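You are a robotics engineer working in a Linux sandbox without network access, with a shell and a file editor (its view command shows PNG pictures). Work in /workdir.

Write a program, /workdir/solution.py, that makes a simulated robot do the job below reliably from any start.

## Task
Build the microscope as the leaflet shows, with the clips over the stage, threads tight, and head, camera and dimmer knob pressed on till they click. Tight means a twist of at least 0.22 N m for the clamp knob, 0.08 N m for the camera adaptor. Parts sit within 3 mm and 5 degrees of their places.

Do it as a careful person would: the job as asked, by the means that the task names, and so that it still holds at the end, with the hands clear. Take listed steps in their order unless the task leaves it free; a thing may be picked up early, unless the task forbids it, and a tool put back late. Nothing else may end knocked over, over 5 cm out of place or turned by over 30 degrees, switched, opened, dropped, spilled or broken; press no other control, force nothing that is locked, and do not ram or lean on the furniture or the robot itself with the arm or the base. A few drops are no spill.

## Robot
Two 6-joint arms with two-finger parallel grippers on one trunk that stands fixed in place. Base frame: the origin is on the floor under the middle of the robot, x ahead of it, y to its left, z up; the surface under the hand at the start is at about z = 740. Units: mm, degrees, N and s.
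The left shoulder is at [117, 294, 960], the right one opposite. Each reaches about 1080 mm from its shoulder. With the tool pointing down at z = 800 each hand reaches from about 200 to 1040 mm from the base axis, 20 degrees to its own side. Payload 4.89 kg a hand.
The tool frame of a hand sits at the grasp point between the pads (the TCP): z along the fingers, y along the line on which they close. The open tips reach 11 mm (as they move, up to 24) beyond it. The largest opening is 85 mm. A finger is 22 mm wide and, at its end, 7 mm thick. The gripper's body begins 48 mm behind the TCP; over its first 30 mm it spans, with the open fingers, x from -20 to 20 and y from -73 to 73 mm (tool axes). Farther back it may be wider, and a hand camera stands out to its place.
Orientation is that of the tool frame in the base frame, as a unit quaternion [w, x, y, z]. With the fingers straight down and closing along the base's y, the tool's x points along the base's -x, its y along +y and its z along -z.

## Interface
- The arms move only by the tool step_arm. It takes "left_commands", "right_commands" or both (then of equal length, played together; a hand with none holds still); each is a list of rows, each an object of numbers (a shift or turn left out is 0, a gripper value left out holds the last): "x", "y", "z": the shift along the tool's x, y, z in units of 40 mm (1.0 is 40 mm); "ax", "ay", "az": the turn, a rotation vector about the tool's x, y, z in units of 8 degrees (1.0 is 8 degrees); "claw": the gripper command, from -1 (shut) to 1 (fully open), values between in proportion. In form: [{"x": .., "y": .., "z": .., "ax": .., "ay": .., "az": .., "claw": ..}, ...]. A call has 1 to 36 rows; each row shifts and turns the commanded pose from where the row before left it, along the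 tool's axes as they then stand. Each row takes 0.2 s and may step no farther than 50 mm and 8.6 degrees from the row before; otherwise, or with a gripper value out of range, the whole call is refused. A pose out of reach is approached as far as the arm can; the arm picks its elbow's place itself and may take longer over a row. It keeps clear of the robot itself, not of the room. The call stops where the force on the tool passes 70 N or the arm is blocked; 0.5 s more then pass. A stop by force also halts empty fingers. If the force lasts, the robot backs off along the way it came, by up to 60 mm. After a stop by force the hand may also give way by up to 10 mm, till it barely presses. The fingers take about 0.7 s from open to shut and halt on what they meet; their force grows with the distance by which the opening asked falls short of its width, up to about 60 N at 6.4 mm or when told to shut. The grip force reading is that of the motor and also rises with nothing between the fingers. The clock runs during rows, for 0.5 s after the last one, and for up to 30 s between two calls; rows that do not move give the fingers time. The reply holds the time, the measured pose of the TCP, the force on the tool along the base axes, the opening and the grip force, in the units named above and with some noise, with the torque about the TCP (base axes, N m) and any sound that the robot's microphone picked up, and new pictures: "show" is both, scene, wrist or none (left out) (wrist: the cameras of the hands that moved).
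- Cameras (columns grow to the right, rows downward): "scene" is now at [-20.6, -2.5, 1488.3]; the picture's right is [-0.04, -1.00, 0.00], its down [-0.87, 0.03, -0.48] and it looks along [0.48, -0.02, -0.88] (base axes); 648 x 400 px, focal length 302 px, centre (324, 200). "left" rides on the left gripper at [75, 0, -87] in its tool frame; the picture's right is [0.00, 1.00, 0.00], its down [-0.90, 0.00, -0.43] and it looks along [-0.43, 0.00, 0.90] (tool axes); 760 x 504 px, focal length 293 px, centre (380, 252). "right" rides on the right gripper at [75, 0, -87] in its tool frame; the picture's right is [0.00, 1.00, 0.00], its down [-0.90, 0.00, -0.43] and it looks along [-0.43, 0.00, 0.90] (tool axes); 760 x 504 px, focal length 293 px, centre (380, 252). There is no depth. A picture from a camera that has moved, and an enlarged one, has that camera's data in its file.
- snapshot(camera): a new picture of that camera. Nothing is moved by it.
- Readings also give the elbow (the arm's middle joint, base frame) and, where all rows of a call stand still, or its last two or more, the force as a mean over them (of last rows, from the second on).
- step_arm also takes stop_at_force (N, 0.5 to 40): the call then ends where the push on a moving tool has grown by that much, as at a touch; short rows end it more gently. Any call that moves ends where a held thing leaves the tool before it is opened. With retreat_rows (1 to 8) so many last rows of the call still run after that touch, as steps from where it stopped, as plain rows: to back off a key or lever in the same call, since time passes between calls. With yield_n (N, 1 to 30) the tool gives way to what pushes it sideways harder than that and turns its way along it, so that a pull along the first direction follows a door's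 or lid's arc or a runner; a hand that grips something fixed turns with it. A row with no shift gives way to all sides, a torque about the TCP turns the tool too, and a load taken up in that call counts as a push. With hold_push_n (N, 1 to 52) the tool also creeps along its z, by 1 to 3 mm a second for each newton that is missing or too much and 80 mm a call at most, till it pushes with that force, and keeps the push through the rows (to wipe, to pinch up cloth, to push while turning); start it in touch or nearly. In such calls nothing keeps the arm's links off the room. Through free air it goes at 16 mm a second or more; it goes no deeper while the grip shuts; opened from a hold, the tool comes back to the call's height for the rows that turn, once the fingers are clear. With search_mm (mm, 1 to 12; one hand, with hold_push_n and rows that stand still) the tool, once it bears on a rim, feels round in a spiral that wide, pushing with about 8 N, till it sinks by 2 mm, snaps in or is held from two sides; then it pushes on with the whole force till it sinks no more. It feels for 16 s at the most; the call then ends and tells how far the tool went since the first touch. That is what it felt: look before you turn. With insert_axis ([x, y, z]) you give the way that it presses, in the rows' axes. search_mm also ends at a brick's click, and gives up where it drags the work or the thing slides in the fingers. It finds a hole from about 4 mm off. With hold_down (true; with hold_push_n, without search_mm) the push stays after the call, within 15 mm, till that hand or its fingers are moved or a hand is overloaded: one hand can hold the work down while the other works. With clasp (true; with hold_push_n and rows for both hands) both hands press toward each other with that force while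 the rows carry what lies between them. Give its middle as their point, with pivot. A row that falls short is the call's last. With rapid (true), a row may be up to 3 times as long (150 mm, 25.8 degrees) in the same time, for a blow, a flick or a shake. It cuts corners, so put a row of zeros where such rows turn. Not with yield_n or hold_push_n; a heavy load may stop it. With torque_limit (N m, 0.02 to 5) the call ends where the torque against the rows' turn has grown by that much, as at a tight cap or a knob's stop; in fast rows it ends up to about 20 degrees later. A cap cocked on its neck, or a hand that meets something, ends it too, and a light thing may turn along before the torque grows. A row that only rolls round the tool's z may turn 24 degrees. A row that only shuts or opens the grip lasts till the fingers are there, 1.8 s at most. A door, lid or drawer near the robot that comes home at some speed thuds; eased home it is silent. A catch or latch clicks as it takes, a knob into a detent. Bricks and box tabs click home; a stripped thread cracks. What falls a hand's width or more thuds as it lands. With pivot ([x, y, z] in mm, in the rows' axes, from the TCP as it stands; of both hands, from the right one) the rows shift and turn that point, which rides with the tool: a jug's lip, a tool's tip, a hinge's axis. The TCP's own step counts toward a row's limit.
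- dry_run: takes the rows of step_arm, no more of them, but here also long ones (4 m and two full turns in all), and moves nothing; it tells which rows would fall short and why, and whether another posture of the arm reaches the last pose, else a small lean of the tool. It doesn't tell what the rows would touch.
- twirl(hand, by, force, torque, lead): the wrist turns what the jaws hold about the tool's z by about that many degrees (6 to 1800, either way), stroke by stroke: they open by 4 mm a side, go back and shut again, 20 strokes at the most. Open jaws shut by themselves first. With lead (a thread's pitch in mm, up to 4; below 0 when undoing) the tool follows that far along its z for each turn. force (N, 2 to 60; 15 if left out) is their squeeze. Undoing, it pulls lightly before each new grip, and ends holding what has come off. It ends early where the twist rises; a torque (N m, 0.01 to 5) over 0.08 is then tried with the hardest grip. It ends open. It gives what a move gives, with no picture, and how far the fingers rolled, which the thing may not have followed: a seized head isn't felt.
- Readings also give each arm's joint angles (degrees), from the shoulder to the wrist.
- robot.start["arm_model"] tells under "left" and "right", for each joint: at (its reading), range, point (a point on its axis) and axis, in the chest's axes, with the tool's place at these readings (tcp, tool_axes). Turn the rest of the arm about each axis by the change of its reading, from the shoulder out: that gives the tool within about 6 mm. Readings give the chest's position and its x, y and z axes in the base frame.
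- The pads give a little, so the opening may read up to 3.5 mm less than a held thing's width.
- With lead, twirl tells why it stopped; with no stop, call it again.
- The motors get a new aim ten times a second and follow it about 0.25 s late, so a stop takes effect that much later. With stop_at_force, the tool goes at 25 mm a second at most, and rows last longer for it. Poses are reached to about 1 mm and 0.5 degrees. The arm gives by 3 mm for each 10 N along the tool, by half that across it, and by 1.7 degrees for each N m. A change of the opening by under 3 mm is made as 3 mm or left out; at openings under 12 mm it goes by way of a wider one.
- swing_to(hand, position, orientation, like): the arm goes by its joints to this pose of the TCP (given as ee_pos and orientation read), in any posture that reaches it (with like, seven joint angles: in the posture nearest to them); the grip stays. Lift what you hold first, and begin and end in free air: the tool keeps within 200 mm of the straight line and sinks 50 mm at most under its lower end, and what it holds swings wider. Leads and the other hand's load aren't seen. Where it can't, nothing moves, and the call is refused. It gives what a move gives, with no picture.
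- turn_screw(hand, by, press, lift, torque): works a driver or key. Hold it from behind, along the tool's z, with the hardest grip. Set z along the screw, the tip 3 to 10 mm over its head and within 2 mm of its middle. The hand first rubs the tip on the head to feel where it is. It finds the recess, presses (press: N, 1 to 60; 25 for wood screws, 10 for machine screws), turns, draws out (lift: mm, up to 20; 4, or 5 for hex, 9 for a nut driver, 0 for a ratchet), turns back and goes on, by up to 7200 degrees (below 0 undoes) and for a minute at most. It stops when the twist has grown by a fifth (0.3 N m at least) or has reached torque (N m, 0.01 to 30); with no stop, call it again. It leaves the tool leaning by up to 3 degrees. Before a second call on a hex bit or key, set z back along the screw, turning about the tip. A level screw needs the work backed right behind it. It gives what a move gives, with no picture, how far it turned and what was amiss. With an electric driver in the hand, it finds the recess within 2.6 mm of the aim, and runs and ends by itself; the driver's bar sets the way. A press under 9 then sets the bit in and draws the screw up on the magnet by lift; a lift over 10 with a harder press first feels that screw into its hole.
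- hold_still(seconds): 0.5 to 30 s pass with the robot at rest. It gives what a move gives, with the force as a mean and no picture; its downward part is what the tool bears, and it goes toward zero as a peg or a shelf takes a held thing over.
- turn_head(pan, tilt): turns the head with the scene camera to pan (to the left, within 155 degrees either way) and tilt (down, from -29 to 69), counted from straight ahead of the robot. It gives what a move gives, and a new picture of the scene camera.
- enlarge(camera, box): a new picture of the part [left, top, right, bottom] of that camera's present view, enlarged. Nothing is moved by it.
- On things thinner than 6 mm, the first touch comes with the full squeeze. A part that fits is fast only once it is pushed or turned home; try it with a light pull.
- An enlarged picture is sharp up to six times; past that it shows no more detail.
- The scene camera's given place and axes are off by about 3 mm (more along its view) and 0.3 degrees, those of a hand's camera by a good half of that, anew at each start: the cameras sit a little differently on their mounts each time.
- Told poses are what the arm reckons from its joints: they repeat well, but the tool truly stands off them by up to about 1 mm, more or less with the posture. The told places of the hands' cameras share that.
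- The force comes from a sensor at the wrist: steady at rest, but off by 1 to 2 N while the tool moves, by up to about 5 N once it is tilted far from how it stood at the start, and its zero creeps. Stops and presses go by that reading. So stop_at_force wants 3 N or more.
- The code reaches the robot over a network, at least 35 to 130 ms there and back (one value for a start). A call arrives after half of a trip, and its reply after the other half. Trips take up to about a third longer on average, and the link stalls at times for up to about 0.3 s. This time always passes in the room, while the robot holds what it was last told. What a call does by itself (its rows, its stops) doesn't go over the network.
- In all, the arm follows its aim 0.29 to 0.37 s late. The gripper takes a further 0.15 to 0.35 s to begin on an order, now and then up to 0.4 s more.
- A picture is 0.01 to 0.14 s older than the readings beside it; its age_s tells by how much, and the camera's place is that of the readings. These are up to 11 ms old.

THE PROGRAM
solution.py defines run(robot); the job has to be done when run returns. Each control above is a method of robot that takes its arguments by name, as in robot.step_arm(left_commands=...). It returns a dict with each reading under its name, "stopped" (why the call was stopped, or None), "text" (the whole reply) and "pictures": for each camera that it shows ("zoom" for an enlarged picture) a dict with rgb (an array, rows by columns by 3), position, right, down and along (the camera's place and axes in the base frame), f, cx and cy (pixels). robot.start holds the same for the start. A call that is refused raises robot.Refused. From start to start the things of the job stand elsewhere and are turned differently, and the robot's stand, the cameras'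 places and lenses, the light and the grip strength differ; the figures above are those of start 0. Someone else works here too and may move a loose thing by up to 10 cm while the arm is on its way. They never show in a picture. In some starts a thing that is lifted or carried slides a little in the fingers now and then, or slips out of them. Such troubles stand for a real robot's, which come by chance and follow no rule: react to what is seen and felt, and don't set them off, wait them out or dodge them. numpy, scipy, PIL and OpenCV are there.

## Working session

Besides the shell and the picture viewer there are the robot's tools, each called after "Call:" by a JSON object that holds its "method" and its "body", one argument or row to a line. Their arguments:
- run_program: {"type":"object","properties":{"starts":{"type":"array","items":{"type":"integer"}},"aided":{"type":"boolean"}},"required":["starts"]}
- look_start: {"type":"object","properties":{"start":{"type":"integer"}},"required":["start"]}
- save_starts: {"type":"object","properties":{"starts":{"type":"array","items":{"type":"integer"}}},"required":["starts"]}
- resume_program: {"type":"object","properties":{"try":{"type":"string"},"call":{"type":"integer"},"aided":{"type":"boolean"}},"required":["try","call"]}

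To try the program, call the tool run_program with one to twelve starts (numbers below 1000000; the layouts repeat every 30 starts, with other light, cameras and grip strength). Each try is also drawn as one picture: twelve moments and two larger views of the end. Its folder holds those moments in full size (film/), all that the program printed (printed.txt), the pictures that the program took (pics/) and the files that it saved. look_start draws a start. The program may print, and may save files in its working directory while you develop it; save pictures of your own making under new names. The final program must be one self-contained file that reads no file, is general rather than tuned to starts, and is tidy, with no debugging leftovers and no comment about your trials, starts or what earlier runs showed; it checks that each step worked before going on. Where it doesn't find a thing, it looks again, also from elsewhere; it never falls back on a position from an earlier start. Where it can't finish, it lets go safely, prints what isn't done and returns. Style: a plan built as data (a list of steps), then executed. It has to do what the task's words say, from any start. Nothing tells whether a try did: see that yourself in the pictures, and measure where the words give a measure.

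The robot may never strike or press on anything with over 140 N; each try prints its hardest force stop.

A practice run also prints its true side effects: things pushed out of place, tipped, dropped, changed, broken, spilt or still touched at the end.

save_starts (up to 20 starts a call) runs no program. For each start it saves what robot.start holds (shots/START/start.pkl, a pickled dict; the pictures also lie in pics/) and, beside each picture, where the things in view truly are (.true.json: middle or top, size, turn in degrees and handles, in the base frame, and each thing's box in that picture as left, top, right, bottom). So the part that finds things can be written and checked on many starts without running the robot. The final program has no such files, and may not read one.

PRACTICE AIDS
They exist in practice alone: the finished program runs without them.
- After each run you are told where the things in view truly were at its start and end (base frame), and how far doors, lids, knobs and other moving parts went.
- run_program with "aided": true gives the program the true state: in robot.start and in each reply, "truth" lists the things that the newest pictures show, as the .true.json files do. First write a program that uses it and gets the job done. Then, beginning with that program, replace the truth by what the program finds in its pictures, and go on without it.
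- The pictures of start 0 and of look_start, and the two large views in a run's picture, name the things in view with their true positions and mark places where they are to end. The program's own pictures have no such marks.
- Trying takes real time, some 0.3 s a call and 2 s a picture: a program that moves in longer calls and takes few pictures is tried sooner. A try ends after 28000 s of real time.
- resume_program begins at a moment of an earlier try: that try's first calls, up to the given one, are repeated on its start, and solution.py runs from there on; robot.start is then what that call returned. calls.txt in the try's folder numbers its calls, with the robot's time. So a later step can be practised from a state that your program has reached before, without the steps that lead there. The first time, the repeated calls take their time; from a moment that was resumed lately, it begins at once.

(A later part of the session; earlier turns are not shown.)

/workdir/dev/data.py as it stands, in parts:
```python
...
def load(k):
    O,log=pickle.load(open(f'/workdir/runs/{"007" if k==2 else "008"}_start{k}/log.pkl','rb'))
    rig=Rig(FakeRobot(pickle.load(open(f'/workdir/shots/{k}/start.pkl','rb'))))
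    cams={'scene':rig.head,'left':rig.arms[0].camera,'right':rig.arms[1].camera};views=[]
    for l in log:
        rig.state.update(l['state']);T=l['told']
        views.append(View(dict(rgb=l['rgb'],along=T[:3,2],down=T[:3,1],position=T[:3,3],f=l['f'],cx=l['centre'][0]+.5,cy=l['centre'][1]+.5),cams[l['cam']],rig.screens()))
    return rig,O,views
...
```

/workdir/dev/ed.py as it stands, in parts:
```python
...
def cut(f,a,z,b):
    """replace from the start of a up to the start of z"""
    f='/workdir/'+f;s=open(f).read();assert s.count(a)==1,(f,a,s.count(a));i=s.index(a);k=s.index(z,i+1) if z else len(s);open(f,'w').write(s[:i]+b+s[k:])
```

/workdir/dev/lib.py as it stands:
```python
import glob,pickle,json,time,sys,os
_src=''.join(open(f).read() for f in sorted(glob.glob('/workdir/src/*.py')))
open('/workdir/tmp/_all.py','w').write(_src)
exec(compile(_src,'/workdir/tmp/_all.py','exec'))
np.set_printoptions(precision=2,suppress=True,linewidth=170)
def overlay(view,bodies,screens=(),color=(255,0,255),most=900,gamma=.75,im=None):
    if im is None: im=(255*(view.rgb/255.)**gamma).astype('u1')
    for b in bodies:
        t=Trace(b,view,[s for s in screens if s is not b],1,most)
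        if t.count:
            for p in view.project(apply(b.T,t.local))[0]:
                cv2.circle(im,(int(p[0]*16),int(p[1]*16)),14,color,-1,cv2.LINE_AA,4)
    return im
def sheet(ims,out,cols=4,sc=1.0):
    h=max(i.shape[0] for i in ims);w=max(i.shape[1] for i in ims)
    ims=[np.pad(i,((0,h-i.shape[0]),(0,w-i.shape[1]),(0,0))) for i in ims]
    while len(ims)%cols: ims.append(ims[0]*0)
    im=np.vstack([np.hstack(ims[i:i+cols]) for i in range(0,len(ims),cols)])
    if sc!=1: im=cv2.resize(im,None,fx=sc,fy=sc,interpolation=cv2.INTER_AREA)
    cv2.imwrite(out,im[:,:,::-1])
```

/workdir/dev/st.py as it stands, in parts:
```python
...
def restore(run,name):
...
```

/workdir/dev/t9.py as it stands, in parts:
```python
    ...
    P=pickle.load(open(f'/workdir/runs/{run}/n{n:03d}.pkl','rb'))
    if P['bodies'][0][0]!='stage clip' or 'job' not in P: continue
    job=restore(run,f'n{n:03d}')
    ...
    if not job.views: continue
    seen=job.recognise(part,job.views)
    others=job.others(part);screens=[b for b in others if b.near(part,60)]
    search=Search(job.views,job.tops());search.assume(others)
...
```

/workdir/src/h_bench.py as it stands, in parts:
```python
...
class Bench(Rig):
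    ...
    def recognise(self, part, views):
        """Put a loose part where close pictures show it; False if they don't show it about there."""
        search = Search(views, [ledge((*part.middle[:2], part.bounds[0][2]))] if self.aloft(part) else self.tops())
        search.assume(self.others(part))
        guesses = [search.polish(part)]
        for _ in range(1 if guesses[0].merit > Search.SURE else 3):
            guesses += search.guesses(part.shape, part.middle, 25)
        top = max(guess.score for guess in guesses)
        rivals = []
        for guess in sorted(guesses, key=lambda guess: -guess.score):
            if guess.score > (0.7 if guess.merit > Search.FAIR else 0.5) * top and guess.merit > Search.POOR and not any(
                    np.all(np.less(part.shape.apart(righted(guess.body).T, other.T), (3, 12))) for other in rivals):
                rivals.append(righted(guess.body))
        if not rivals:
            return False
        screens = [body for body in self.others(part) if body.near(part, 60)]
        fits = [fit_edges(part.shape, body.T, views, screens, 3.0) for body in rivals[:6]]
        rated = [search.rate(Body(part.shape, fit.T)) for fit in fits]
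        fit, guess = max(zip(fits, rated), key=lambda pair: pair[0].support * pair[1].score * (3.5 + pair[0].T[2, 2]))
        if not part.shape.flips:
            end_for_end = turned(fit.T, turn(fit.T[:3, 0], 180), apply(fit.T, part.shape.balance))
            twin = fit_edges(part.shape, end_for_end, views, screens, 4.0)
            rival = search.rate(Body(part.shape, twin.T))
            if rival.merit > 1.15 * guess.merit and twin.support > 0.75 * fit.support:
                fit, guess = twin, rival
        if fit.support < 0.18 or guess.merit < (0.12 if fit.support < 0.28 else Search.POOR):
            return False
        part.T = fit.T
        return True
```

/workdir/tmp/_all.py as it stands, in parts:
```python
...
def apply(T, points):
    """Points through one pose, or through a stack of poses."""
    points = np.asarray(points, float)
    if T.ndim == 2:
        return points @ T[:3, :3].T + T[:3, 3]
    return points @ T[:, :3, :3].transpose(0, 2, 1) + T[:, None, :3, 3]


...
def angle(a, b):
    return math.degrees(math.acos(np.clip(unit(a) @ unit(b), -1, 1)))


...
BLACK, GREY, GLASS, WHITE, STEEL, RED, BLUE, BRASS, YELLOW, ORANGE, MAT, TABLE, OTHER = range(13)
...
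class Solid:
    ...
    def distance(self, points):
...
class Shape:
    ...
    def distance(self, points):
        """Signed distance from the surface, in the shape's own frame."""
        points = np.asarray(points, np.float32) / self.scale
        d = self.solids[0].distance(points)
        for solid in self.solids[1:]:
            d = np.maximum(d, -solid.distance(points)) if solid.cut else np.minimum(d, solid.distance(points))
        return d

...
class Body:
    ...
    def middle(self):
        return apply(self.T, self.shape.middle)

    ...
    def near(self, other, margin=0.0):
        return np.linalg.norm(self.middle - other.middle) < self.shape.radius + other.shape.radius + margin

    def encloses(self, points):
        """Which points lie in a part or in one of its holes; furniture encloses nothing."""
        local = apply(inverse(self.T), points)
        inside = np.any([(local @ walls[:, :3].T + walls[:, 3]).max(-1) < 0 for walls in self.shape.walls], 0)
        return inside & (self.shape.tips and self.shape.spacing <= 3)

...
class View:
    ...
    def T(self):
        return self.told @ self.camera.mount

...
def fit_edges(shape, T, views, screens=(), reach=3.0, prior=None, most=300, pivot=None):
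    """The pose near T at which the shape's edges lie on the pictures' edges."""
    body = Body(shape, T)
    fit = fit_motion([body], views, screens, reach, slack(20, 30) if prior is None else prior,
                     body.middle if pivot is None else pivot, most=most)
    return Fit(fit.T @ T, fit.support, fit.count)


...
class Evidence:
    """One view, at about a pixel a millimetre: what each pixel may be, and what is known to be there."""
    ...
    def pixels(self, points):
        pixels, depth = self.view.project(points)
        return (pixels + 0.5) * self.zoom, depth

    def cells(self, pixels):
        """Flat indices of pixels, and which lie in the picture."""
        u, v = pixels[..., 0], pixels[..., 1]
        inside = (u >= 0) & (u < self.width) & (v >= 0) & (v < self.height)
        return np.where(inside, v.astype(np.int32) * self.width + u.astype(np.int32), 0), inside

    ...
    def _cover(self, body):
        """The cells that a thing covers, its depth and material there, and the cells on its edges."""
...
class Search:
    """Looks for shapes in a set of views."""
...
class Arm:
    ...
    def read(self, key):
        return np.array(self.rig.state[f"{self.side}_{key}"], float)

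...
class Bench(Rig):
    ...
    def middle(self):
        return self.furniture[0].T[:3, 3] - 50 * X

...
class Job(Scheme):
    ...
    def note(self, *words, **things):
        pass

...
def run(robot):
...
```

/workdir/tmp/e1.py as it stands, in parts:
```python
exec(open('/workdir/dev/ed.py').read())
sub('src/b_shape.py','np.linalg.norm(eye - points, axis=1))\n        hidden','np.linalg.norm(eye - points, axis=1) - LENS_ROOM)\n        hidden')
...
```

```bash
cd /workdir && cat tmp/o0.txt tmp/o1.txt | sort -V | awk '{split($5,a,"/"); if (!($2=="TT" && $6 ~ /^e[0-7]$/ && (a[1]-a[2])^2<50)) print}' | paste - - -; echo; echo good: $(cat tmp/o0.txt tmp/o1.txt | awk '{split($5,a,"/"); if (($2=="TT" && $6 ~ /^e[0-7]$/ && (a[1]-a[2])^2<50)) print $8 $9}' | sort | tr '\n' ' ')
```

```text
15_1:10 TT v2 tilt 88/90 e8 z758 s0.30 m0.44	15_1:18 TT v2 tilt 90/90 e9 z756 s0.32 m0.35	15_2:9 TT v2 tilt 90/90 e9 z756 s0.32 m0.42
16_7:19 TT v2 tilt 91/90 e8 z755 s0.34 m0.49	16_8:20 TT v2 tilt 92/90 e8 z756 s0.23 m0.43	16_12:17 TT v2 tilt 31/31 e9 z758 s0.39 m0.50
16_12:19 TT v2 tilt 32/31 e9 z758 s0.25 m0.26	16_12:21 TT v2 tilt 31/31 e9 z758 s0.37 m0.39	17_7:19 TT v2 tilt 90/90 e8 z756 s0.34 m0.35
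17_10:35 TT v2 tilt 72/90 e4 z755 s0.20 m0.42	17_16:22 TT v2 tilt 91/90 e10 z754 s0.26 m0.33	17_17:12 FF v2 tilt 81/90 e209 z751 s0.08 m0.09
17_17:13 FF v4 tilt 81/90 e209 z751 s0.07 m0.01	17_17:14 FF v2 tilt 97/90 e207 z757 s0.11 m0.11	17_17:15 FT v4 tilt 130/90 e223 z764 s0.26 m0.48
18_10:40 TT v2 tilt 80/90 e8 z758 s0.26 m0.32	18_33:11 FF v2 tilt 90/90 e79 z756 s0.01 m-0.63	18_33:18 TT v2 tilt 84/90 e18 z757 s0.26 m0.34
18_39:10 TT v2 tilt 91/90 e9 z759 s0.27 m0.42	18_39:12 TT v2 tilt 90/90 e8 z755 s0.31 m0.30	18_39:22 TT v2 tilt 91/90 e9 z755 s0.35 m0.40
19_7:22 TT v2 tilt 98/90 e9 z756 s0.33 m0.37	19_18:14 TT v2 tilt 89/90 e8 z753 s0.34 m0.39	19_18:26 TT v2 tilt 89/90 e9 z754 s0.26 m0.32
19_31:9 TT v2 tilt 87/90 e11 z750 s0.28 m0.39	19_31:19 TT v2 tilt 90/90 e8 z758 s0.23 m0.43	19_31:21 TT v2 tilt 89/90 e8 z755 s0.34 m0.47
19_31:23 TT v2 tilt 92/90 e8 z755 s0.26 m0.47	19_35:21 FT v2 tilt 112/127 e5 z756 s0.19 m0.32	19_35:22 FT v4 tilt 126/127 e3 z751 s0.21 m0.26
19_35:23 FT v2 tilt 85/127 e5 z755 s0.18 m0.25	19_35:42 FF v2 tilt 0/180 e31 z760 s0.06 m-0.19	19_35:43 FT v4 tilt 180/180 e1 z790 s0.30 m0.10
19_35:44 FT v2 tilt 180/180 e1 z790 s0.33 m0.09	19_35:45 FT v4 tilt 180/180 e1 z790 s0.29 m0.06	19_35:47 TT v2 tilt 84/180 e330 z745 s0.20 m0.30
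19_35:48 FF v2 tilt 81/180 e329 z746 s0.15 m0.16	19_35:49 FF v4 tilt 81/180 e329 z746 s0.13 m0.14	19_35:50 FF v2 tilt 134/180 e257 z763 s0.22 m-0.17
19_35:51 FF v4 tilt 134/180 e257 z763 s0.12 m-0.22	19_35:53 FT v2 tilt 63/180 e336 z750 s0.16 m0.18	19_35:54 FF v4 tilt 92/180 e329 z750 s0.16 m0.06
19_35:55 FF v2 tilt 40/180 e252 z756 s0.07 m-0.23	19_35:56 FF v4 tilt 40/180 e252 z756 s0.09 m-0.21	19_35:58 FT v2 tilt 44/180 e117 z764 s0.37 m0.09
19_35:59 FT v4 tilt 136/180 e123 z764 s0.33 m0.11	19_35:60 FF v2 tilt 71/0 e186 z755 s0.18 m0.09	19_35:61 FF v4 tilt 71/0 e186 z755 s0.16 m0.10
19_35:62 FF v2 tilt 11/180 e164 z760 s0.11 m-0.02	19_35:63 FT v4 tilt 131/180 e159 z768 s0.41 m0.29	19_35:64 FF v2 tilt 95/180 e179 z761 s0.32 m-0.03
19_35:65 TT v4 tilt 71/180 e173 z767 s0.39 m0.24	19_35:68 TT v2 tilt 40/180 e173 z766 s0.51 m0.27	19_35:69 TT v2 tilt 40/180 e171 z767 s0.37 m0.26
19_35:72 TF v2 tilt 106/180 e150 z759 s0.20 m0.25	19_35:73 FF v2 tilt 106/180 e150 z759 s0.06 m-0.08	19_35:74 FF v4 tilt 106/180 e150 z759 s0.09 m-0.14
19_35:75 FF v2 tilt 134/180 e192 z767 s0.08 m-0.42	19_35:76 FF v4 tilt 134/180 e192 z767 s0.07 m-0.37	19_35:78 FT v2 tilt 59/180 e337 z749 s0.20 m0.22
19_35:79 FT v4 tilt 109/180 e329 z749 s0.19 m0.13	19_35:80 FT v2 tilt 76/180 e235 z745 s0.22 m0.12	19_35:81 FF v4 tilt 89/180 e245 z766 s0.08 m-0.17
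19_44:23 TT v2 tilt 91/90 e8 z755 s0.30 m0.35		

good: s0.22m0.27 s0.22m0.34 s0.23m0.32 s0.23m0.34 s0.24m0.31 s0.24m0.33 s0.25m0.28 s0.25m0.35 s0.26m0.34 s0.26m0.39 s0.26m0.45 s0.27m0.31 s0.27m0.33 s0.27m0.34 s0.27m0.34 s0.27m0.35 s0.27m0.37 s0.27m0.37 s0.27m0.39 s0.27m0.47 s0.27m0.49 s0.28m0.31 s0.28m0.32 s0.28m0.32 s0.28m0.33 s0.28m0.33 s0.28m0.35 s0.28m0.35 s0.28m0.36 s0.28m0.39 s0.28m0.46 s0.29m0.28 s0.29m0.30 s0.29m0.32 s0.29m0.32 s0.29m0.32 s0.29m0.33 s0.29m0.34 s0.29m0.38 s0.29m0.40 s0.29m0.41 s0.29m0.41 s0.30m0.34 s0.30m0.34 s0.30m0.35 s0.30m0.36 s0.30m0.37 s0.30m0.38 s0.31m0.33 s0.31m0.35 s0.31m0.35 s0.31m0.38 s0.31m0.39 s0.31m0.42 s0.32m0.33 s0.32m0.35 s0.32m0.37 s0.32m0.40 s0.32m0.42 s0.32m0.54 s0.33m0.31 s0.33m0.31 s0.33m0.34 s0.33m0.37 s0.33m0.39 s0.34m0.25 s0.34m0.32 s0.34m0.37 s0.34m0.50 s0.35m0.50 s0.36m0.34 s0.36m0.45 s0.36m0.46 s0.36m0.48 s0.37m0.31 s0.37m0.36 s0.37m0.37 s0.37m0.42 s0.39m0.45 s0.41m0.21 s0.41m0.35 s0.41m0.47 s0.45m0.44
```

```bash
cd /workdir && sed -n 262,347p src/b_shape.py; python dev/v.py 019_start35 47 63 65 68 78; W=380 C=4 python dev/v.py 019_start35 47 65 68 78 80 
```

```text
            live = live[~hidden[live] & (at[live] < end[live])]
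        return hidden

    def outline(self, eye, most, rng, wanted=True):
        """Indices of up to most of the wanted edge samples that show from the eye, evenly spread."""
        toward = unit(eye - self.edges)
        facing = (self.before * toward).sum(1) * (self.after * toward).sum(1)
        length = np.linalg.norm(np.cross(self.ways, toward), axis=1) * (self.creases | (facing < 0)) * wanted
        if not length.any():
            return np.zeros(0, int)
        chosen = np.unique(spread(length, 4 * most, rng))
        lifted = self.edges[chosen] + 0.15 * unit(self.before[chosen] + self.after[chosen])
        chosen = chosen[~self.hides(lifted, eye)]
        return chosen[spread(np.ones(len(chosen)), most, rng)] if len(chosen) > most else chosen


def spread(weights, count, rng):
    """count indices, each as often as its weight asks."""
    total = np.cumsum(weights)
    return np.searchsorted(total, (np.arange(count) + rng.uniform(0.1, 0.9, count)) * total[-1] / count)


@dataclass(eq=False)
class Body:
    """A shape at a pose."""
    shape: Shape
    T: np.ndarray

    @property
    def middle(self):
        return apply(self.T, self.shape.middle)

    @property
    def skin(self):
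        return apply(self.T, self.shape.skin)

    @property
    def bounds(self):
        corners = apply(self.T, self.shape.corners)
        return corners.min(0), corners.max(0)

    def distance(self, points):
        return self.shape.distance(apply(inverse(self.T), points))

    def hides(self, points, eye):
        back = inverse(self.T)
        return self.shape.hides(apply(back, points), apply(back, eye))

    def near(self, other, margin=0.0):
        return np.linalg.norm(self.middle - other.middle) < self.shape.radius + other.shape.radius + margin

    def encloses(self, points):
        """Which points lie in a part or in one of its holes; furniture encloses nothing."""
        local = apply(inverse(self.T), points)
        inside = np.any([(local @ walls[:, :3].T + walls[:, 3]).max(-1) < 0 for walls in self.shape.walls], 0)
        return inside & (self.shape.tips and self.shape.spacing <= 3)

    def overlaps(self, other):
        """Whether the two take the same room."""
        if max(self.shape.spacing, other.shape.spacing) > 3 or not self.near(other):
            return False
        small, large = sorted((self, other), key=lambda body: body.shape.radius)
        return (large.distance(small.skin) < 0.5).mean() > 0.35


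def clearance(points, radii, bodies, far=30.0):
    """For each set of balls (sets x balls x 3), its distance from the bodies, up to far."""
    least = np.full(len(points), far)
    radii = np.broadcast_to(radii, points.shape[1])
    reach = far + radii.max()
    low, high = points.min(1) - reach, points.max(1) + reach
    for body in bodies:
        lowest, highest = body.bounds
        sets = np.flatnonzero(((low < highest) & (high > lowest)).all(1))
        if len(sets):
            off = np.abs(points[sets] - (lowest + highest) / 2) - (highest - lowest) / 2
            i, j = np.nonzero(np.maximum(np.maximum(off[..., 0], off[..., 1]), off[..., 2]) - radii
                              < least[sets, None])
            np.minimum.at(least, sets[i], body.distance(points[sets[i], j]) - radii[j])
    return least


def clearance_at(poses, points, radii, bodies, far):
    """The clearance of one set of balls at each of many poses."""
    batches = np.array_split(poses.astype(np.float32), 1 + len(poses) * len(points) // 150_000)
    return np.concatenate([clearance(apply(batch, points), radii, bodies, far) for batch in batches if len(batch)])
```

View /workdir/tmp/a.png

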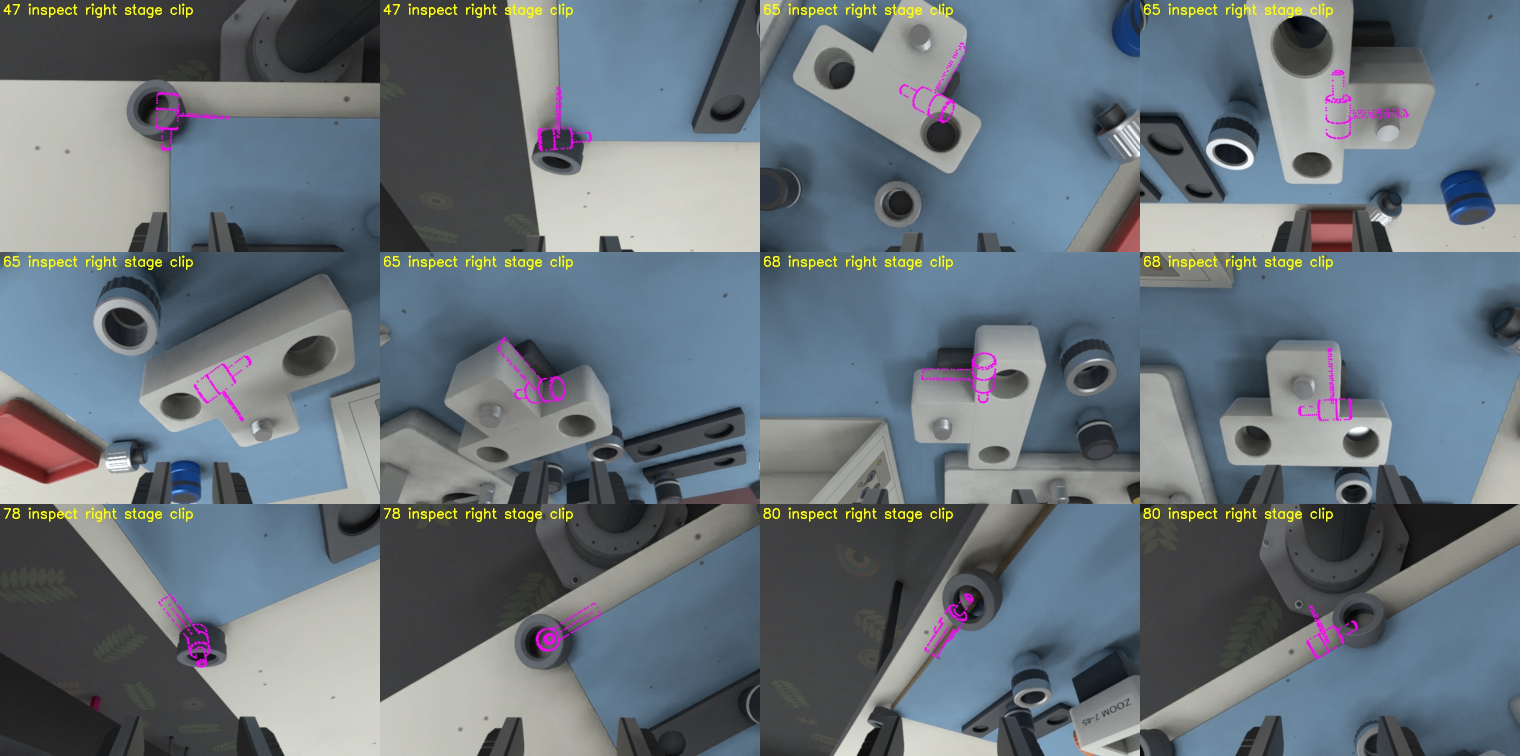

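```bash
cd /workdir && python - <<'E'
exec(open('/workdir/dev/st.py').read())
for name in ('s00','n047','n065','n068','n078','n080'):
    job=restore('019_start35',name)
    print(name,[(b.shape.name[:7],*b.middle.round().astype(int).tolist(),round(angle(b.T[:3,2],Z))) for b in job.loose if b.shape.name in('eye cup','head','stage clip')])
    if job.noted:
        p=job.noted[0];print('  overlaps',[(b.shape.name,round((b.distance(p.skin)<.5).mean(),2),bool(b.encloses(p.middle))) for b in job.bodies if b.shape.spacing<=3 and b.near(p) and b.shape is not p.shape], 'count',fit_edges(p.shape,p.T,job.views,[b for b in job.bodies if b.shape is not p.shape and b.near(p,60)],1.5).count)
import json
for t in json.load(open('/workdir/shots/5/pics/000_scene.true.json'))['things']:
    if t['name'] in('eye cup',): print(t['centre'],t['tilt'])
E
sed -n 1,214p src/f_find.py
```

```text
s00 [('head', 609, -191, 780, 1), ('eye cup', 321, -348, 753, 20), ('eye cup', 315, -167, 755, 32), ('stage c', 542, 119, 755, 93), ('stage c', 309, 139, 744, 68)]
n047 [('head', 611, -191, 782, 6), ('eye cup', 315, -167, 755, 31), ('eye cup', 321, -348, 754, 17), ('stage c', 326, -327, 746, 81)]
  overlaps [('eye cup', np.float64(0.09), False)] count 162
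n065 [('head', 614, -191, 786, 15), ('eye cup', 321, -349, 753, 20), ('eye cup', 315, -167, 756, 32), ('stage c', 622, -204, 767, 71)]
  overlaps [('head rack', np.float64(0.06), False), ('head', np.float64(0.67), True)] count 92
n068 [('eye cup', 321, -349, 753, 20), ('eye cup', 315, -167, 756, 32), ('stage c', 617, -201, 765, 88), ('head', 610, -192, 789, 0)]
  overlaps [('head rack', np.float64(0.15), False), ('head', np.float64(0.34), False)] count 86
n078 [('head', 610, -191, 780, 0), ('eye cup', 321, -348, 754, 19), ('eye cup', 315, -167, 755, 30), ('stage c', 319, -329, 755, 171)]
  overlaps [('eye cup', np.float64(0.05), False)] count 359
n080 [('head', 610, -191, 780, 0), ('eye cup', 321, -348, 754, 19), ('eye cup', 315, -167, 755, 30), ('stage c', 309, -188, 766, 89)]
  overlaps [('eye cup', np.float64(0.12), False)] count 366
[319.0, -347.0, 754.0] 21
[313.0, -166.0, 756.0] 33


# ---------------------------------------------------------------------------
# Finding things: guessed poses are scored against colours and edges in many pictures
# ---------------------------------------------------------------------------

# The looks of the materials beside the mat's: material, share, then the mean and the spread of
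# log brightness, log red / green, log blue / green and log roughness.
LOOKS = np.array([
    (BLACK, 0.19, -1.16, 0.13, -0.07, 1.31, 0.29, 0.05, 0.04, 0.55),
    (BLACK, 0.12, -0.79, 0.08, -0.03, 2.42, 0.32, 0.06, 0.05, 0.38),
    (BLACK, 0.64, -0.75, 0.24, -0.16, 1.35, 0.29, 0.03, 0.03, 0.72),
    (BLACK, 0.05, -0.49, 0.30, -0.46, 2.81, 0.39, 0.04, 0.14, 0.29),
    (GREY, 0.13, -0.89, 0.13, -0.07, 1.90, 0.40, 0.05, 0.04, 0.58),
    (GREY, 0.50, -0.47, 0.23, -0.15, 0.49, 0.15, 0.02, 0.02, 0.26),
    (GREY, 0.37, -0.55, 0.22, -0.14, 1.79, 0.30, 0.03, 0.03, 0.60),
    (GLASS, 0.33, -1.11, 0.21, -0.11, 1.77, 0.50, 0.05, 0.07, 0.70),
    (GLASS, 0.67, -0.83, 0.14, -0.00, 0.74, 0.13, 0.06, 0.05, 0.39),
    (WHITE, 0.41, 0.16, 0.25, -0.22, 1.53, 0.33, 0.03, 0.03, 0.70),
    (WHITE, 0.07, -0.19, 0.19, -0.14, 1.77, 0.28, 0.04, 0.04, 0.77),
    (WHITE, 0.52, 0.44, 0.26, -0.22, 0.30, 0.11, 0.02, 0.02, 0.22),
    (STEEL, 0.11, -0.41, 0.01, -0.00, 1.33, 0.18, 0.03, 0.03, 0.47),
    (STEEL, 0.27, -0.05, 0.26, -0.20, 1.17, 0.14, 0.03, 0.03, 0.56),
    (STEEL, 0.07, -0.47, 0.06, -0.03, 2.20, 0.23, 0.04, 0.03, 0.45),
    (STEEL, 0.10, -0.20, 0.14, -0.09, 1.92, 0.16, 0.04, 0.03, 0.52),
    (STEEL, 0.10, -0.35, 0.20, -0.13, 2.05, 0.45, 0.03, 0.03, 0.61),
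    (STEEL, 0.34, 0.18, 0.25, -0.18, 2.12, 0.35, 0.03, 0.03, 0.54),
    (RED, 0.58, -0.34, 1.19, -0.22, 0.42, 0.16, 0.14, 0.03, 0.22),
    (RED, 0.42, -0.60, 1.08, -0.19, 1.67, 0.32, 0.24, 0.08, 0.51),
    (BLUE, 0.16, -0.57, -0.12, 0.23, 2.01, 0.27, 0.08, 0.08, 0.41),
    (BLUE, 0.58, -0.53, -0.30, 0.34, 1.68, 0.29, 0.06, 0.06, 0.57),
    (BLUE, 0.27, -0.97, -0.48, 0.49, 1.47, 0.18, 0.09, 0.06, 0.59),
    (BRASS, 0.56, -0.44, 0.51, -1.13, 0.80, 0.26, 0.03, 0.05, 0.54),
    (BRASS, 0.44, -0.50, 0.39, -0.79, 2.37, 0.40, 0.11, 0.25, 0.37),
    (YELLOW, 1.00, -0.02, 0.44, -1.14, 1.28, 0.14, 0.03, 0.19, 0.95),
    (ORANGE, 1.00, -0.22, 0.80, -0.82, 1.63, 0.17, 0.06, 0.17, 0.57),
    (MAT, 0.19, -0.17, 0.01, -0.01, 0.71, 0.15, 0.02, 0.02, 0.30),
    (MAT, 0.73, 0.04, -0.01, -0.00, 0.30, 0.11, 0.02, 0.02, 0.17),
    (MAT, 0.02, -0.48, 0.06, -0.04, 1.95, 0.45, 0.04, 0.03, 0.41),
    (MAT, 0.05, -0.42, 0.03, -0.02, 1.37, 0.27, 0.03, 0.03, 0.50),
    (MAT, 0.01, -0.04, 0.24, -0.21, 1.80, 0.27, 0.06, 0.07, 0.46),
    (TABLE, 0.83, 0.39, 0.28, -0.27, 0.20, 0.14, 0.02, 0.02, 0.15),
    (TABLE, 0.09, 0.12, 0.29, -0.27, 0.84, 0.20, 0.02, 0.02, 0.42),
    (TABLE, 0.04, -0.86, 0.27, -0.18, 0.57, 0.28, 0.03, 0.03, 0.29),
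    (TABLE, 0.04, -0.37, 0.28, -0.25, 2.15, 0.48, 0.04, 0.04, 0.71),
])

FAR = 1 << 24
EDGE_BINS = 8


def edge_bins(right, down):
    return np.round(np.arctan2(down, right) * (EDGE_BINS / math.pi)).astype(np.int32) % EDGE_BINS


def mat_coloured(tones):
    r, g, b = np.moveaxis(tones, -1, 0)
    return (b - r > 0.25) & (b - r < 0.9) & (g - r > 0.1) & (b - g < 0.4) & (b > 4)


class Evidence:
    """One view, at about a pixel a millimetre: what each pixel may be, and what is known to be there."""

    def __init__(self, view, level):
        self.view = view
        ray = view.T[:3, :3] @ unit([*(view.size / 2 - view.centre), view.f])
        depth = (view.eye[2] - level) / max(-ray[2], 0.3)
        self.zoom = float(np.clip(1.2 * depth / view.f, 0.2, 1.0))
        rgb = cv2.resize(view.rgb, None, fx=self.zoom, fy=self.zoom, interpolation=cv2.INTER_AREA)
        self.height, self.width = rgb.shape[:2]
        self.covers = {}
        self.assume([])
        tones = cv2.GaussianBlur(np.log(rgb.astype(np.float32) + 12), (0, 0), 0.6)
        self.mat = mat_coloured(tones) & (self.known >= FAR)
        self._read_colours(tones, self._read_edges(tones))

    def _read_edges(self, tones):
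        """Score each pixel for edges in each direction, and give how rough the picture is there."""
        dx, dy = (cv2.Sobel(tones, cv2.CV_32F, *order, scale=1 / 8) for order in ((1, 0), (0, 1)))
        xx, xy, yy = (cv2.GaussianBlur((a * b).mean(2), (0, 0), 0.6) for a, b in ((dx, dx), (dx, dy), (dy, dy)))
        slope = np.sqrt(xx + yy)
        grain = 0.012 + 1.5 * float(np.percentile(slope, 30))
        ridge = np.clip(5 * slope / (cv2.dilate(slope, np.ones((3, 3))) + 1e-6) - 3.2, 0, 1)
        self.edges = np.zeros((self.height, self.width, EDGE_BINS), np.int8)
        for k in range(EDGE_BINS):
            twice = 2 * math.pi * k / EDGE_BINS
            across = np.maximum((yy - xx) * math.cos(twice) - 2 * xy * math.sin(twice) - 0.65 * (xx + yy), 0)
            strength = cv2.GaussianBlur(ridge * across / (across + 0.5 * grain ** 2), (0, 0), 1.1)
            self.edges[..., k] = 20 * (np.minimum(2.2 * strength, 1.3) - 0.35 - cv2.blur(strength, (15, 15)))
        return np.log(1 + slope / grain)

    def _read_colours(self, tones, roughness):
        camera = self.view.camera
        if self.mat.mean() > 0.1 or camera.tint is None:
            camera.tint = np.median(tones[self.mat if self.mat.any() else ~self.mat], axis=0)
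        r, g, b = np.moveaxis(tones - camera.tint, -1, 0)
        features = (r + g + b) / 3, r - g, b - g, roughness
        likelihood = np.full((OTHER + 1, self.height, self.width), 0.004, np.float32)
        for material, share, *look in LOOKS:
            mean, width = np.array(look, np.float32).reshape(2, 4)
            near = 1 / (1 + sum(((f - m) / w) ** 2 for f, m, w in zip(features, mean, width)) / 8)
            likelihood[int(material)] += float(share / (30 * width.prod())) * (near * near * near) ** 2
        likelihood[STEEL] += 0.02 + 0.1 * likelihood[[BLACK, GREY]].sum(0)      # it mirrors what is round it
        self.colours = (10 * np.log(likelihood)).astype(np.int8).reshape(OTHER + 1, -1)
        self.clutter = self.colours.max(0) - 30

    def pixels(self, points):
        pixels, depth = self.view.project(points)
        return (pixels + 0.5) * self.zoom, depth

    def cells(self, pixels):
        """Flat indices of pixels, and which lie in the picture."""
        u, v = pixels[..., 0], pixels[..., 1]
        inside = (u >= 0) & (u < self.width) & (v >= 0) & (v < self.height)
        return np.where(inside, v.astype(np.int32) * self.width + u.astype(np.int32), 0), inside

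    def _silhouette(self, body):
        covered = np.zeros((self.height, self.width), np.uint8)
        for _, hull in body.shape.hulls:
            corners = apply(inverse(self.view.T) @ body.T, hull)
            ahead, behind = corners[corners[:, 2] >= LENS_ROOM], corners[corners[:, 2] < LENS_ROOM]
            if len(ahead):
                cuts = ahead[:, None] + (behind - ahead[:, None]) * (
                    (LENS_ROOM - ahead[:, None, 2:]) / (behind[:, 2:] - ahead[:, None, 2:]))
                pixels = self.pixels(apply(self.view.T, np.concatenate([ahead, cuts.reshape(-1, 3)])))[0]
                cv2.fillConvexPoly(covered, cv2.convexHull(pixels.clip(-3e4, 3e4).astype(np.int32)), 1)
        return covered

    def _cover(self, body):
        """The cells that a thing covers, its depth and material there, and the cells on its edges."""
        shape, material = body.shape, int(body.shape.materials[0])
        none = np.zeros(0, np.int32)
        if material == OTHER:
            return np.flatnonzero(cv2.dilate(self._silhouette(body), np.ones((7, 7)))).astype(np.int32), OTHER, none, 0
        if shape.spacing > 3:
            cells, values = np.flatnonzero(self._silhouette(body)), FAR + material
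        else:
            pixels, depth = self.pixels(apply(body.T, shape.points))
            cells, inside = self.cells(pixels)
            if not inside.any():
                return none, 0, none, 0
            layer = np.full(self.height * self.width, FAR, np.float32)
            np.minimum.at(layer, cells[inside], (16 * depth.round() + shape.materials)[inside])
            width = int(1.2 * shape.spacing * self.zoom * self.view.f / depth.mean()) // 2 * 2 + 3
            layer = cv2.erode(layer.reshape(self.height, -1), np.ones((width, width))).ravel()
            cells = np.flatnonzero(layer < FAR)
            values = layer[cells].astype(np.int32)
        chosen = shape.outline(apply(inverse(body.T), self.view.eye), int(10 * shape.radius), RNG)
        ends = [self.pixels(apply(body.T, shape.edges[chosen] + side * shape.ways[chosen]))[0] for side in (-0.7, 0.7)]
        lines, bins = np.stack(ends, 1).clip(-3e4, 3e4).astype(np.int32), edge_bins(*(ends[1] - ends[0]).T)
        used = np.zeros(self.height * self.width, np.uint8)
        for k in set(bins):
            alike = sum(1 << (int(k) + more) % EDGE_BINS for more in (-1, 0, 1))
            used |= cv2.polylines(np.zeros((self.height, self.width), np.uint8), lines[bins == k], False, alike,
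                                  4 if shape.spacing < 3 else 6).ravel()
        return cells.astype(np.int32), values, np.flatnonzero(used).astype(np.int32), used[used > 0]

    def assume(self, bodies):
        """Take these things as known: they account for the colours and edges where they are."""
        self.known = np.full(self.height * self.width, FAR + OTHER, np.int32).reshape(self.height, -1)
        self.used = np.zeros(self.known.size, np.uint8)
        known = self.known.ravel()
        for body in [*self.view.screens, *bodies]:
            key = (body.shape, body.T.tobytes())
            if key not in self.covers:
                self.covers[key] = self._cover(body)
            cells, values, edges, directions = self.covers[key]
            known[cells] = np.minimum(known[cells], values)
            self.used[edges] |= directions

    def odds(self, cells, materials):
        """How much better the materials suit these pixels than what is known to be there."""
        behind = self.known.ravel()[cells] & 15
        rival = np.maximum(self.colours[behind, cells], self.clutter[cells]).astype(np.int16)
        odds = self.colours[materials, cells] - rival
        return np.maximum(odds, -30) * np.where(behind == OTHER, np.float32(0), np.float32(0.1))

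    def rays(self, cells):
        pixels = np.column_stack([cells % self.width, cells // self.width]) / self.zoom
        return np.column_stack([(pixels - self.view.centre) / self.view.f, np.ones(len(cells))]) @ self.view.T[:3, :3].T

    def oddness(self, points):
        """How little the pixels at these points look like what is known there, and which are in sight."""
        pixels, depth = self.pixels(points)
        cells, shown = self.cells(pixels)
        shown &= (self.known.ravel()[cells] >> 4) > depth - 6
        odds = np.max([self.odds(cells, material) for material in range(MAT)], 0)
        return np.maximum(odds, 0) * shown, shown

    def judge(self, aspects, poses, samples):
        """For each pose: how much of the shape shows, and how well its colours and its edges agree."""
        view, marks = self.view, np.zeros((len(poses), 3), np.float32)
        middles = poses[:, :3, :3] @ aspects.shape.middle + poses[:, :3, 3]
        pixels, depth = view.project(middles)
        near = np.flatnonzero(view.inside(pixels, -0.5 * aspects.shape.radius * view.f / depth[:, None]) & (depth > 20))
        if not len(near):
            return marks
        toward = unit(view.eye - middles[near])
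        index = aspects.nearest((toward[:, None] @ poses[near, :3, :3])[:, 0])
        lens = np.array([[view.f, 0, view.centre[0] + 0.5], [0, view.f, view.centre[1] + 0.5], [0, 0, 1 / self.zoom]])
        P = (self.zoom * lens @ inverse(view.T)[:3] @ poses[near]).astype(np.float32)
        seen = P[:, :, :3] @ aspects.points[index, :, :, :samples].reshape(len(near), 3, -1) + P[:, :, 3:]
        u, v, depth = seen.reshape(len(near), 3, 3, samples).transpose(1, 2, 0, 3)
        depth = np.maximum(depth, 1)
        u, v = u / depth, v / depth
        cells, shown = self.cells(np.stack([u[:2], v[:2]], -1))
        shown &= (self.known.ravel()[cells] >> 4) > depth[:2] - 6
        bins = edge_bins(u[2] - u[1], v[2] - v[1])
        edges = self.edges.reshape(-1, EDGE_BINS)[cells[1], bins]
        edges = np.where((self.used[cells[1]] >> bins) & 1, np.minimum(edges, 0), edges)
        marks[near, 0] = shown[0].mean(1)
        marks[near, 1] = (self.odds(cells[0], aspects.materials[index, :samples]) * shown[0]).mean(1) * aspects.area[index]
        marks[near, 2] = (edges * shown[1]).mean(1) / 20 * aspects.length[index]
        return marks
```

```bash
cd /workdir && python - <<'E'
exec(open('/workdir/dev/ed.py').read())
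cut('src/h_bench.py','''        if fit.support < 0.18 or guess.merit < (0.12 if''',None,'''        self.note("recognised", fit.support, guess.merit, guess.views, fit.count)
        if (fit.support < (0.18 if len(views) > 2 else 0.21) or guess.merit < (0.12 if fit.support < 0.28 else Search.POOR)
                or guess.views < 0.9 or any(map(guess.body.overlaps, screens))):
            return False
        part.T = fit.T
        return True
''')
s=open('dev/t9.py').read()
s=s.replace("if P['bodies'][0][0]!='stage clip' or 'job' not in P: continue","if 'job' not in P or (P['bodies'][0][0]!='stage clip' and run<'017'): continue")
s=s.replace("    seen=job.recognise(part,job.views)\n","    N=[];job.note=lambda *w,**k:N.append(w);T0=part.T.copy();seen=job.recognise(part,job.views)\n    print(f'{run[1:3]}_{run[9:]}:{n}',shape.name.replace(' ','_'),ok[0]+str(seen)[0],f'v{len(job.views)} tilt {angle(T0[:3,2],Z):.0f}>{angle(part.T[:3,2],Z):.0f}/{t.get(\"tilt\")} d {np.linalg.norm(apply(T0,shape.middle)-part.middle):.1f}',*(np.round(N[0][1:],2) if N else []),flush=True);continue\n")
open('dev/t9.py','w').write(s)
E
export OMP_NUM_THREADS=1; time (python dev/t9.py 0 > tmp/o0.txt 2>&1 & python dev/t9.py 1 > tmp/o1.txt 2>&1; wait); cat tmp/o0.txt tmp/o1.txt | wc -l; cat tmp/o0.txt tmp/o1.txt | sort -V | awk '$3!="FF" && ($3!="TT" || $8>2 || $9<0.24 || $11<1.3)'
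```

```text
550
15_1:10 stage_clip TT v2 tilt 88>88/90 d 4.0 0.3 0.44 1.05 612.0
15_2:15 stage_clip TT v2 tilt 83>89/90 d 1.0 0.28 0.49 1.0 612.0
15_4:11 stage_clip TT v2 tilt 89>89/90 d 0.0 0.37 0.43 0.95 612.0
15_6:17 stage_clip TT v2 tilt 89>89/90 d 0.1 0.25 0.38 1.0 557.0
16_8:18 stage_clip TT v2 tilt 90>90/90 d 0.0 0.33 0.37 1.02 585.0
16_8:20 stage_clip TT v2 tilt 90>90/90 d 0.1 0.22 0.42 2.0 607.0
16_9:9 stage_clip TT v2 tilt 91>92/90 d 2.8 0.27 0.38 1.0 602.0
16_9:17 stage_clip TT v2 tilt 91>91/90 d 0.0 0.35 0.5 1.0 596.0
16_12:15 stage_clip TT v2 tilt 88>90/90 d 5.8 0.27 0.39 1.0 569.0
17_7:9 stage_clip TF v2 tilt 89>89/90 d 0.0 0.25 0.31 0.8 604.0
17_10:1 dimmer_knob TF v2 tilt 88>88/90 d 0.0 0.25 0.18 1.08 84.0
17_10:3 dimmer_knob TF v4 tilt 90>90/90 d 0.0 0.6 0.32 0.71 30.0
17_10:4 head TF v2 tilt 1>1/None d 0.0 0.43 0.71 1.99 612.0
17_10:10 dimmer_knob TT v2 tilt 94>94/90 d 0.1 0.23 0.21 2.0 338.0
17_10:27 stage_clip TT v2 tilt 90>88/90 d 0.3 0.34 0.4 1.0 608.0
17_10:35 stage_clip TF v2 tilt 73>73/90 d 0.0 0.24 0.41 0.74 525.0
17_10:49 ring_light TT v2 tilt 1>1/0 d 0.1 0.46 0.76 1.2 612.0
17_10:75 zoom_body TT v2 tilt 77>76/76 d 7.8 0.31 0.56 2.0 539.0
17_14:10 stage_clip TT v2 tilt 90>90/90 d 0.1 0.35 0.45 1.08 610.0
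17_14:16 stage_clip TT v2 tilt 91>91/90 d 0.4 0.36 0.47 0.99 571.0
17_14:32 ring_light TT v2 tilt 0>0/0 d 0.1 0.44 0.72 1.29 612.0
17_15:22 stage_clip TT v2 tilt 89>88/90 d 2.7 0.31 0.33 1.88 612.0
17_15:58 head TF v2 tilt 1>1/None d 0.0 0.52 0.77 2.0 610.0
17_16:16 stage_clip TT v2 tilt 89>89/90 d 0.0 0.29 0.41 1.09 612.0
17_16:22 stage_clip TT v2 tilt 90>91/90 d 6.8 0.26 0.36 1.0 610.0
17_16:24 stage_clip TT v2 tilt 91>93/90 d 8.7 0.23 0.34 1.09 612.0
17_17:10 stage_clip TT v2 tilt 19>19/18 d 0.0 0.23 0.34 1.31 519.0
17_17:11 stage_clip TT v2 tilt 18>18/18 d 0.0 0.22 0.34 1.31 519.0
17_17:20 stage_clip TT v2 tilt 90>90/90 d 0.0 0.28 0.33 1.0 612.0
17_17:32 short_spacer TT v2 tilt 0>0/0 d 0.0 0.37 0.94 1.04 543.0
17_17:40 column_washer TT v2 tilt 1>1/0 d 0.0 0.37 0.84 1.0 492.0
17_17:44 clamp_knob TT v2 tilt 1>1/None d 0.0 0.34 0.88 1.0 258.0
18_7:9 stage_clip TT v2 tilt 88>88/90 d 2.6 0.31 0.36 1.81 612.0
18_7:18 stage_clip TT v2 tilt 91>91/90 d 0.0 0.28 0.4 1.0 607.0
18_10:1 dimmer_knob TF v2 tilt 78>78/90 d 0.0 0.36 0.17 0.73 15.0
18_10:3 dimmer_knob TF v4 tilt 110>110/90 d 0.0 0.28 0.26 0.74 93.0
18_10:4 head TF v2 tilt 1>1/None d 0.0 0.44 0.76 1.91 610.0
18_10:7 dimmer_knob TF v4 tilt 140>140/90 d 0.0 0.1 0.08 4.0 752.0
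18_10:9 dimmer_knob TF v2 tilt 118>118/90 d 0.0 0.1 0.16 2.0 324.0
18_10:30 stage_clip TT v2 tilt 90>90/90 d 0.0 0.29 0.38 1.0 605.0
18_10:32 stage_clip TT v2 tilt 89>89/90 d 0.1 0.39 0.45 1.0 612.0
18_10:114 eye_cup TT v2 tilt 0>0/0 d 0.0 0.4 0.71 1.0 556.0
18_33:18 stage_clip TT v2 tilt 85>85/90 d 3.6 0.27 0.34 1.0 612.0
18_33:48 clamp_knob TT v2 tilt 90>90/None d 0.0 0.46 0.8 1.0 373.0
18_39:6 stage_plate TT v2 tilt 0>0/0 d 0.0 0.56 0.73 1.09 227.0
18_39:10 stage_clip TT v2 tilt 91>91/90 d 0.4 0.27 0.42 1.0 607.0
18_39:18 stage_clip TT v2 tilt 91>91/90 d 0.0 0.33 0.5 1.0 596.0
18_39:20 stage_clip TT v2 tilt 91>91/90 d 0.0 0.32 0.54 1.0 599.0
18_44:15 stage_clip TT v2 tilt 91>91/90 d 0.1 0.42 0.48 1.0 572.0
18_44:49 zoom_body TT v2 tilt 76>74/76 d 7.4 0.52 0.68 2.0 582.0
19_7:9 stage_clip TT v2 tilt 90>90/90 d 0.0 0.27 0.45 1.0 612.0
19_7:22 stage_clip TT v2 tilt 91>98/90 d 2.3 0.29 0.39 2.0 582.0
19_7:69 camera FT v4 tilt 1>0/None d 94.4 0.62 0.96 1.81 731.0
19_18:16 stage_clip TT v2 tilt 90>90/90 d 0.1 0.23 0.32 1.67 612.0
19_18:26 stage_clip TT v2 tilt 89>89/90 d 0.1 0.26 0.31 1.0 597.0
19_18:28 stage_clip TT v2 tilt 91>91/90 d 0.1 0.32 0.36 1.26 586.0
19_18:61 head TF v2 tilt 1>1/None d 0.0 0.48 0.68 2.0 612.0
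19_31:9 stage_clip TT v2 tilt 88>87/90 d 5.7 0.31 0.46 1.05 609.0
19_31:19 stage_clip TT v2 tilt 72>90/90 d 1.1 0.25 0.4 1.0 607.0
19_31:23 stage_clip TT v2 tilt 92>92/90 d 2.2 0.26 0.47 1.0 601.0
19_31:34 ring_light TT v2 tilt 0>0/0 d 0.0 0.44 0.77 1.08 612.0
19_31:38 short_spacer TT v2 tilt 1>1/0 d 0.0 0.34 0.71 1.0 550.0
19_31:50 clamp_knob TT v2 tilt 1>1/None d 0.3 0.34 0.85 1.04 256.0
19_35:24 stage_clip TT v4 tilt 54>127/127 d 14.0 0.21 0.27 3.16 920.0
19_35:44 stage_clip FT v2 tilt 179>180/180 d 0.7 0.33 0.09 2.0 612.0
19_35:45 stage_clip FT v4 tilt 179>180/180 d 0.6 0.29 0.06 3.84 1224.0
19_35:47 stage_clip TF v2 tilt 81>81/180 d 0.0 0.19 0.3 0.73 161.0
19_35:65 stage_clip TF v4 tilt 71>71/180 d 0.0 0.42 0.24 0.38 83.0
19_35:66 head TF v2 tilt 0>0/None d 0.0 0.47 0.74 2.0 608.0
19_35:68 stage_clip TF v2 tilt 88>88/180 d 0.0 0.36 0.22 0.33 66.0
19_35:69 stage_clip TF v2 tilt 62>62/180 d 0.0 0.39 0.21 0.24 103.0
19_35:70 head TF v2 tilt 0>0/None d 0.0 0.43 0.74 1.79 604.0
19_35:72 stage_clip TF v2 tilt 106>106/180 d 0.0 0.16 0.26 0.06 129.0
19_42:30 long_spacer TT v2 tilt 1>1/0 d 0.0 0.45 0.57 1.0 538.0
19_42:46 column_washer TT v2 tilt 3>0/0 d 0.3 0.37 0.86 1.0 495.0
19_42:50 clamp_knob TT v2 tilt 3>3/None d 0.1 0.26 0.83 1.0 236.0
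19_44:21 stage_clip TT v2 tilt 74>91/90 d 2.2 0.35 0.41 1.0 612.0
19_44:73 camera_adaptor TF v4 tilt 57>57/None d 0.0 0.42 0.2 0.28 184.0
19_44:74 camera_adaptor TF v2 tilt 86>86/None d 0.0 0.68 0.23 0.1 197.0
19_44:114 eye_cup TT v2 tilt 1>1/0 d 0.0 0.64 0.41 1.0 531.0
real	3m27.531s
user	6m43.759s
sys	0m2.758s
```

```bash
cd /workdir && python - <<'E'
exec(open('/workdir/dev/st.py').read())
for run,n in (('019_start42',30),('019_start42',50),('019_start44',114),('019_start7',9),('019_start31',9),('017_start7',9),('017_start10',35),('019_start31',38)):
    job=restore(run,f'n{n:03d}');p=job.noted[0];out=[]
    for v in job.views:
        e=Evidence(v,749.);c=e.cells(e.pixels(p.middle[None])[0])[0][0]
        out.append([b.shape.name for b in [*v.screens,*job.bodies] if (b.shape.materials[0]==OTHER) and c in e._cover(b)[0]]+[v.T[:3,2].round(1).tolist()])
    print(run,n,out)
E
```

```text
019_start42 30 [[[0.1, -0.0, -1.0]], ['wall', [-0.0, 0.8, -0.6]]]
019_start42 50 [[[0.1, 0.0, -1.0]], ['wall', [-0.0, 0.8, -0.6]]]
019_start44 114 [['leaflet', [0.8, 0.0, -0.6]], [[0.0, 0.1, -1.0]]]
019_start7 9 [['wall', [0.4, 0.7, -0.6]], [[0.0, 0.1, -1.0]]]
019_start31 9 [['wall', [0.4, 0.7, -0.6]], [[0.1, 0.1, -1.0]]]
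017_start7 9 [['wall', [-0.4, 0.7, -0.6]], [[0.7, 0.4, -0.6]]]
017_start10 35 [[[0.5, -0.0, -0.9]], ['wall', [0.0, 0.8, -0.6]]]
019_start31 38 [[[0.1, 0.0, -1.0]], ['wall', [-0.0, 0.8, -0.6]]]
```

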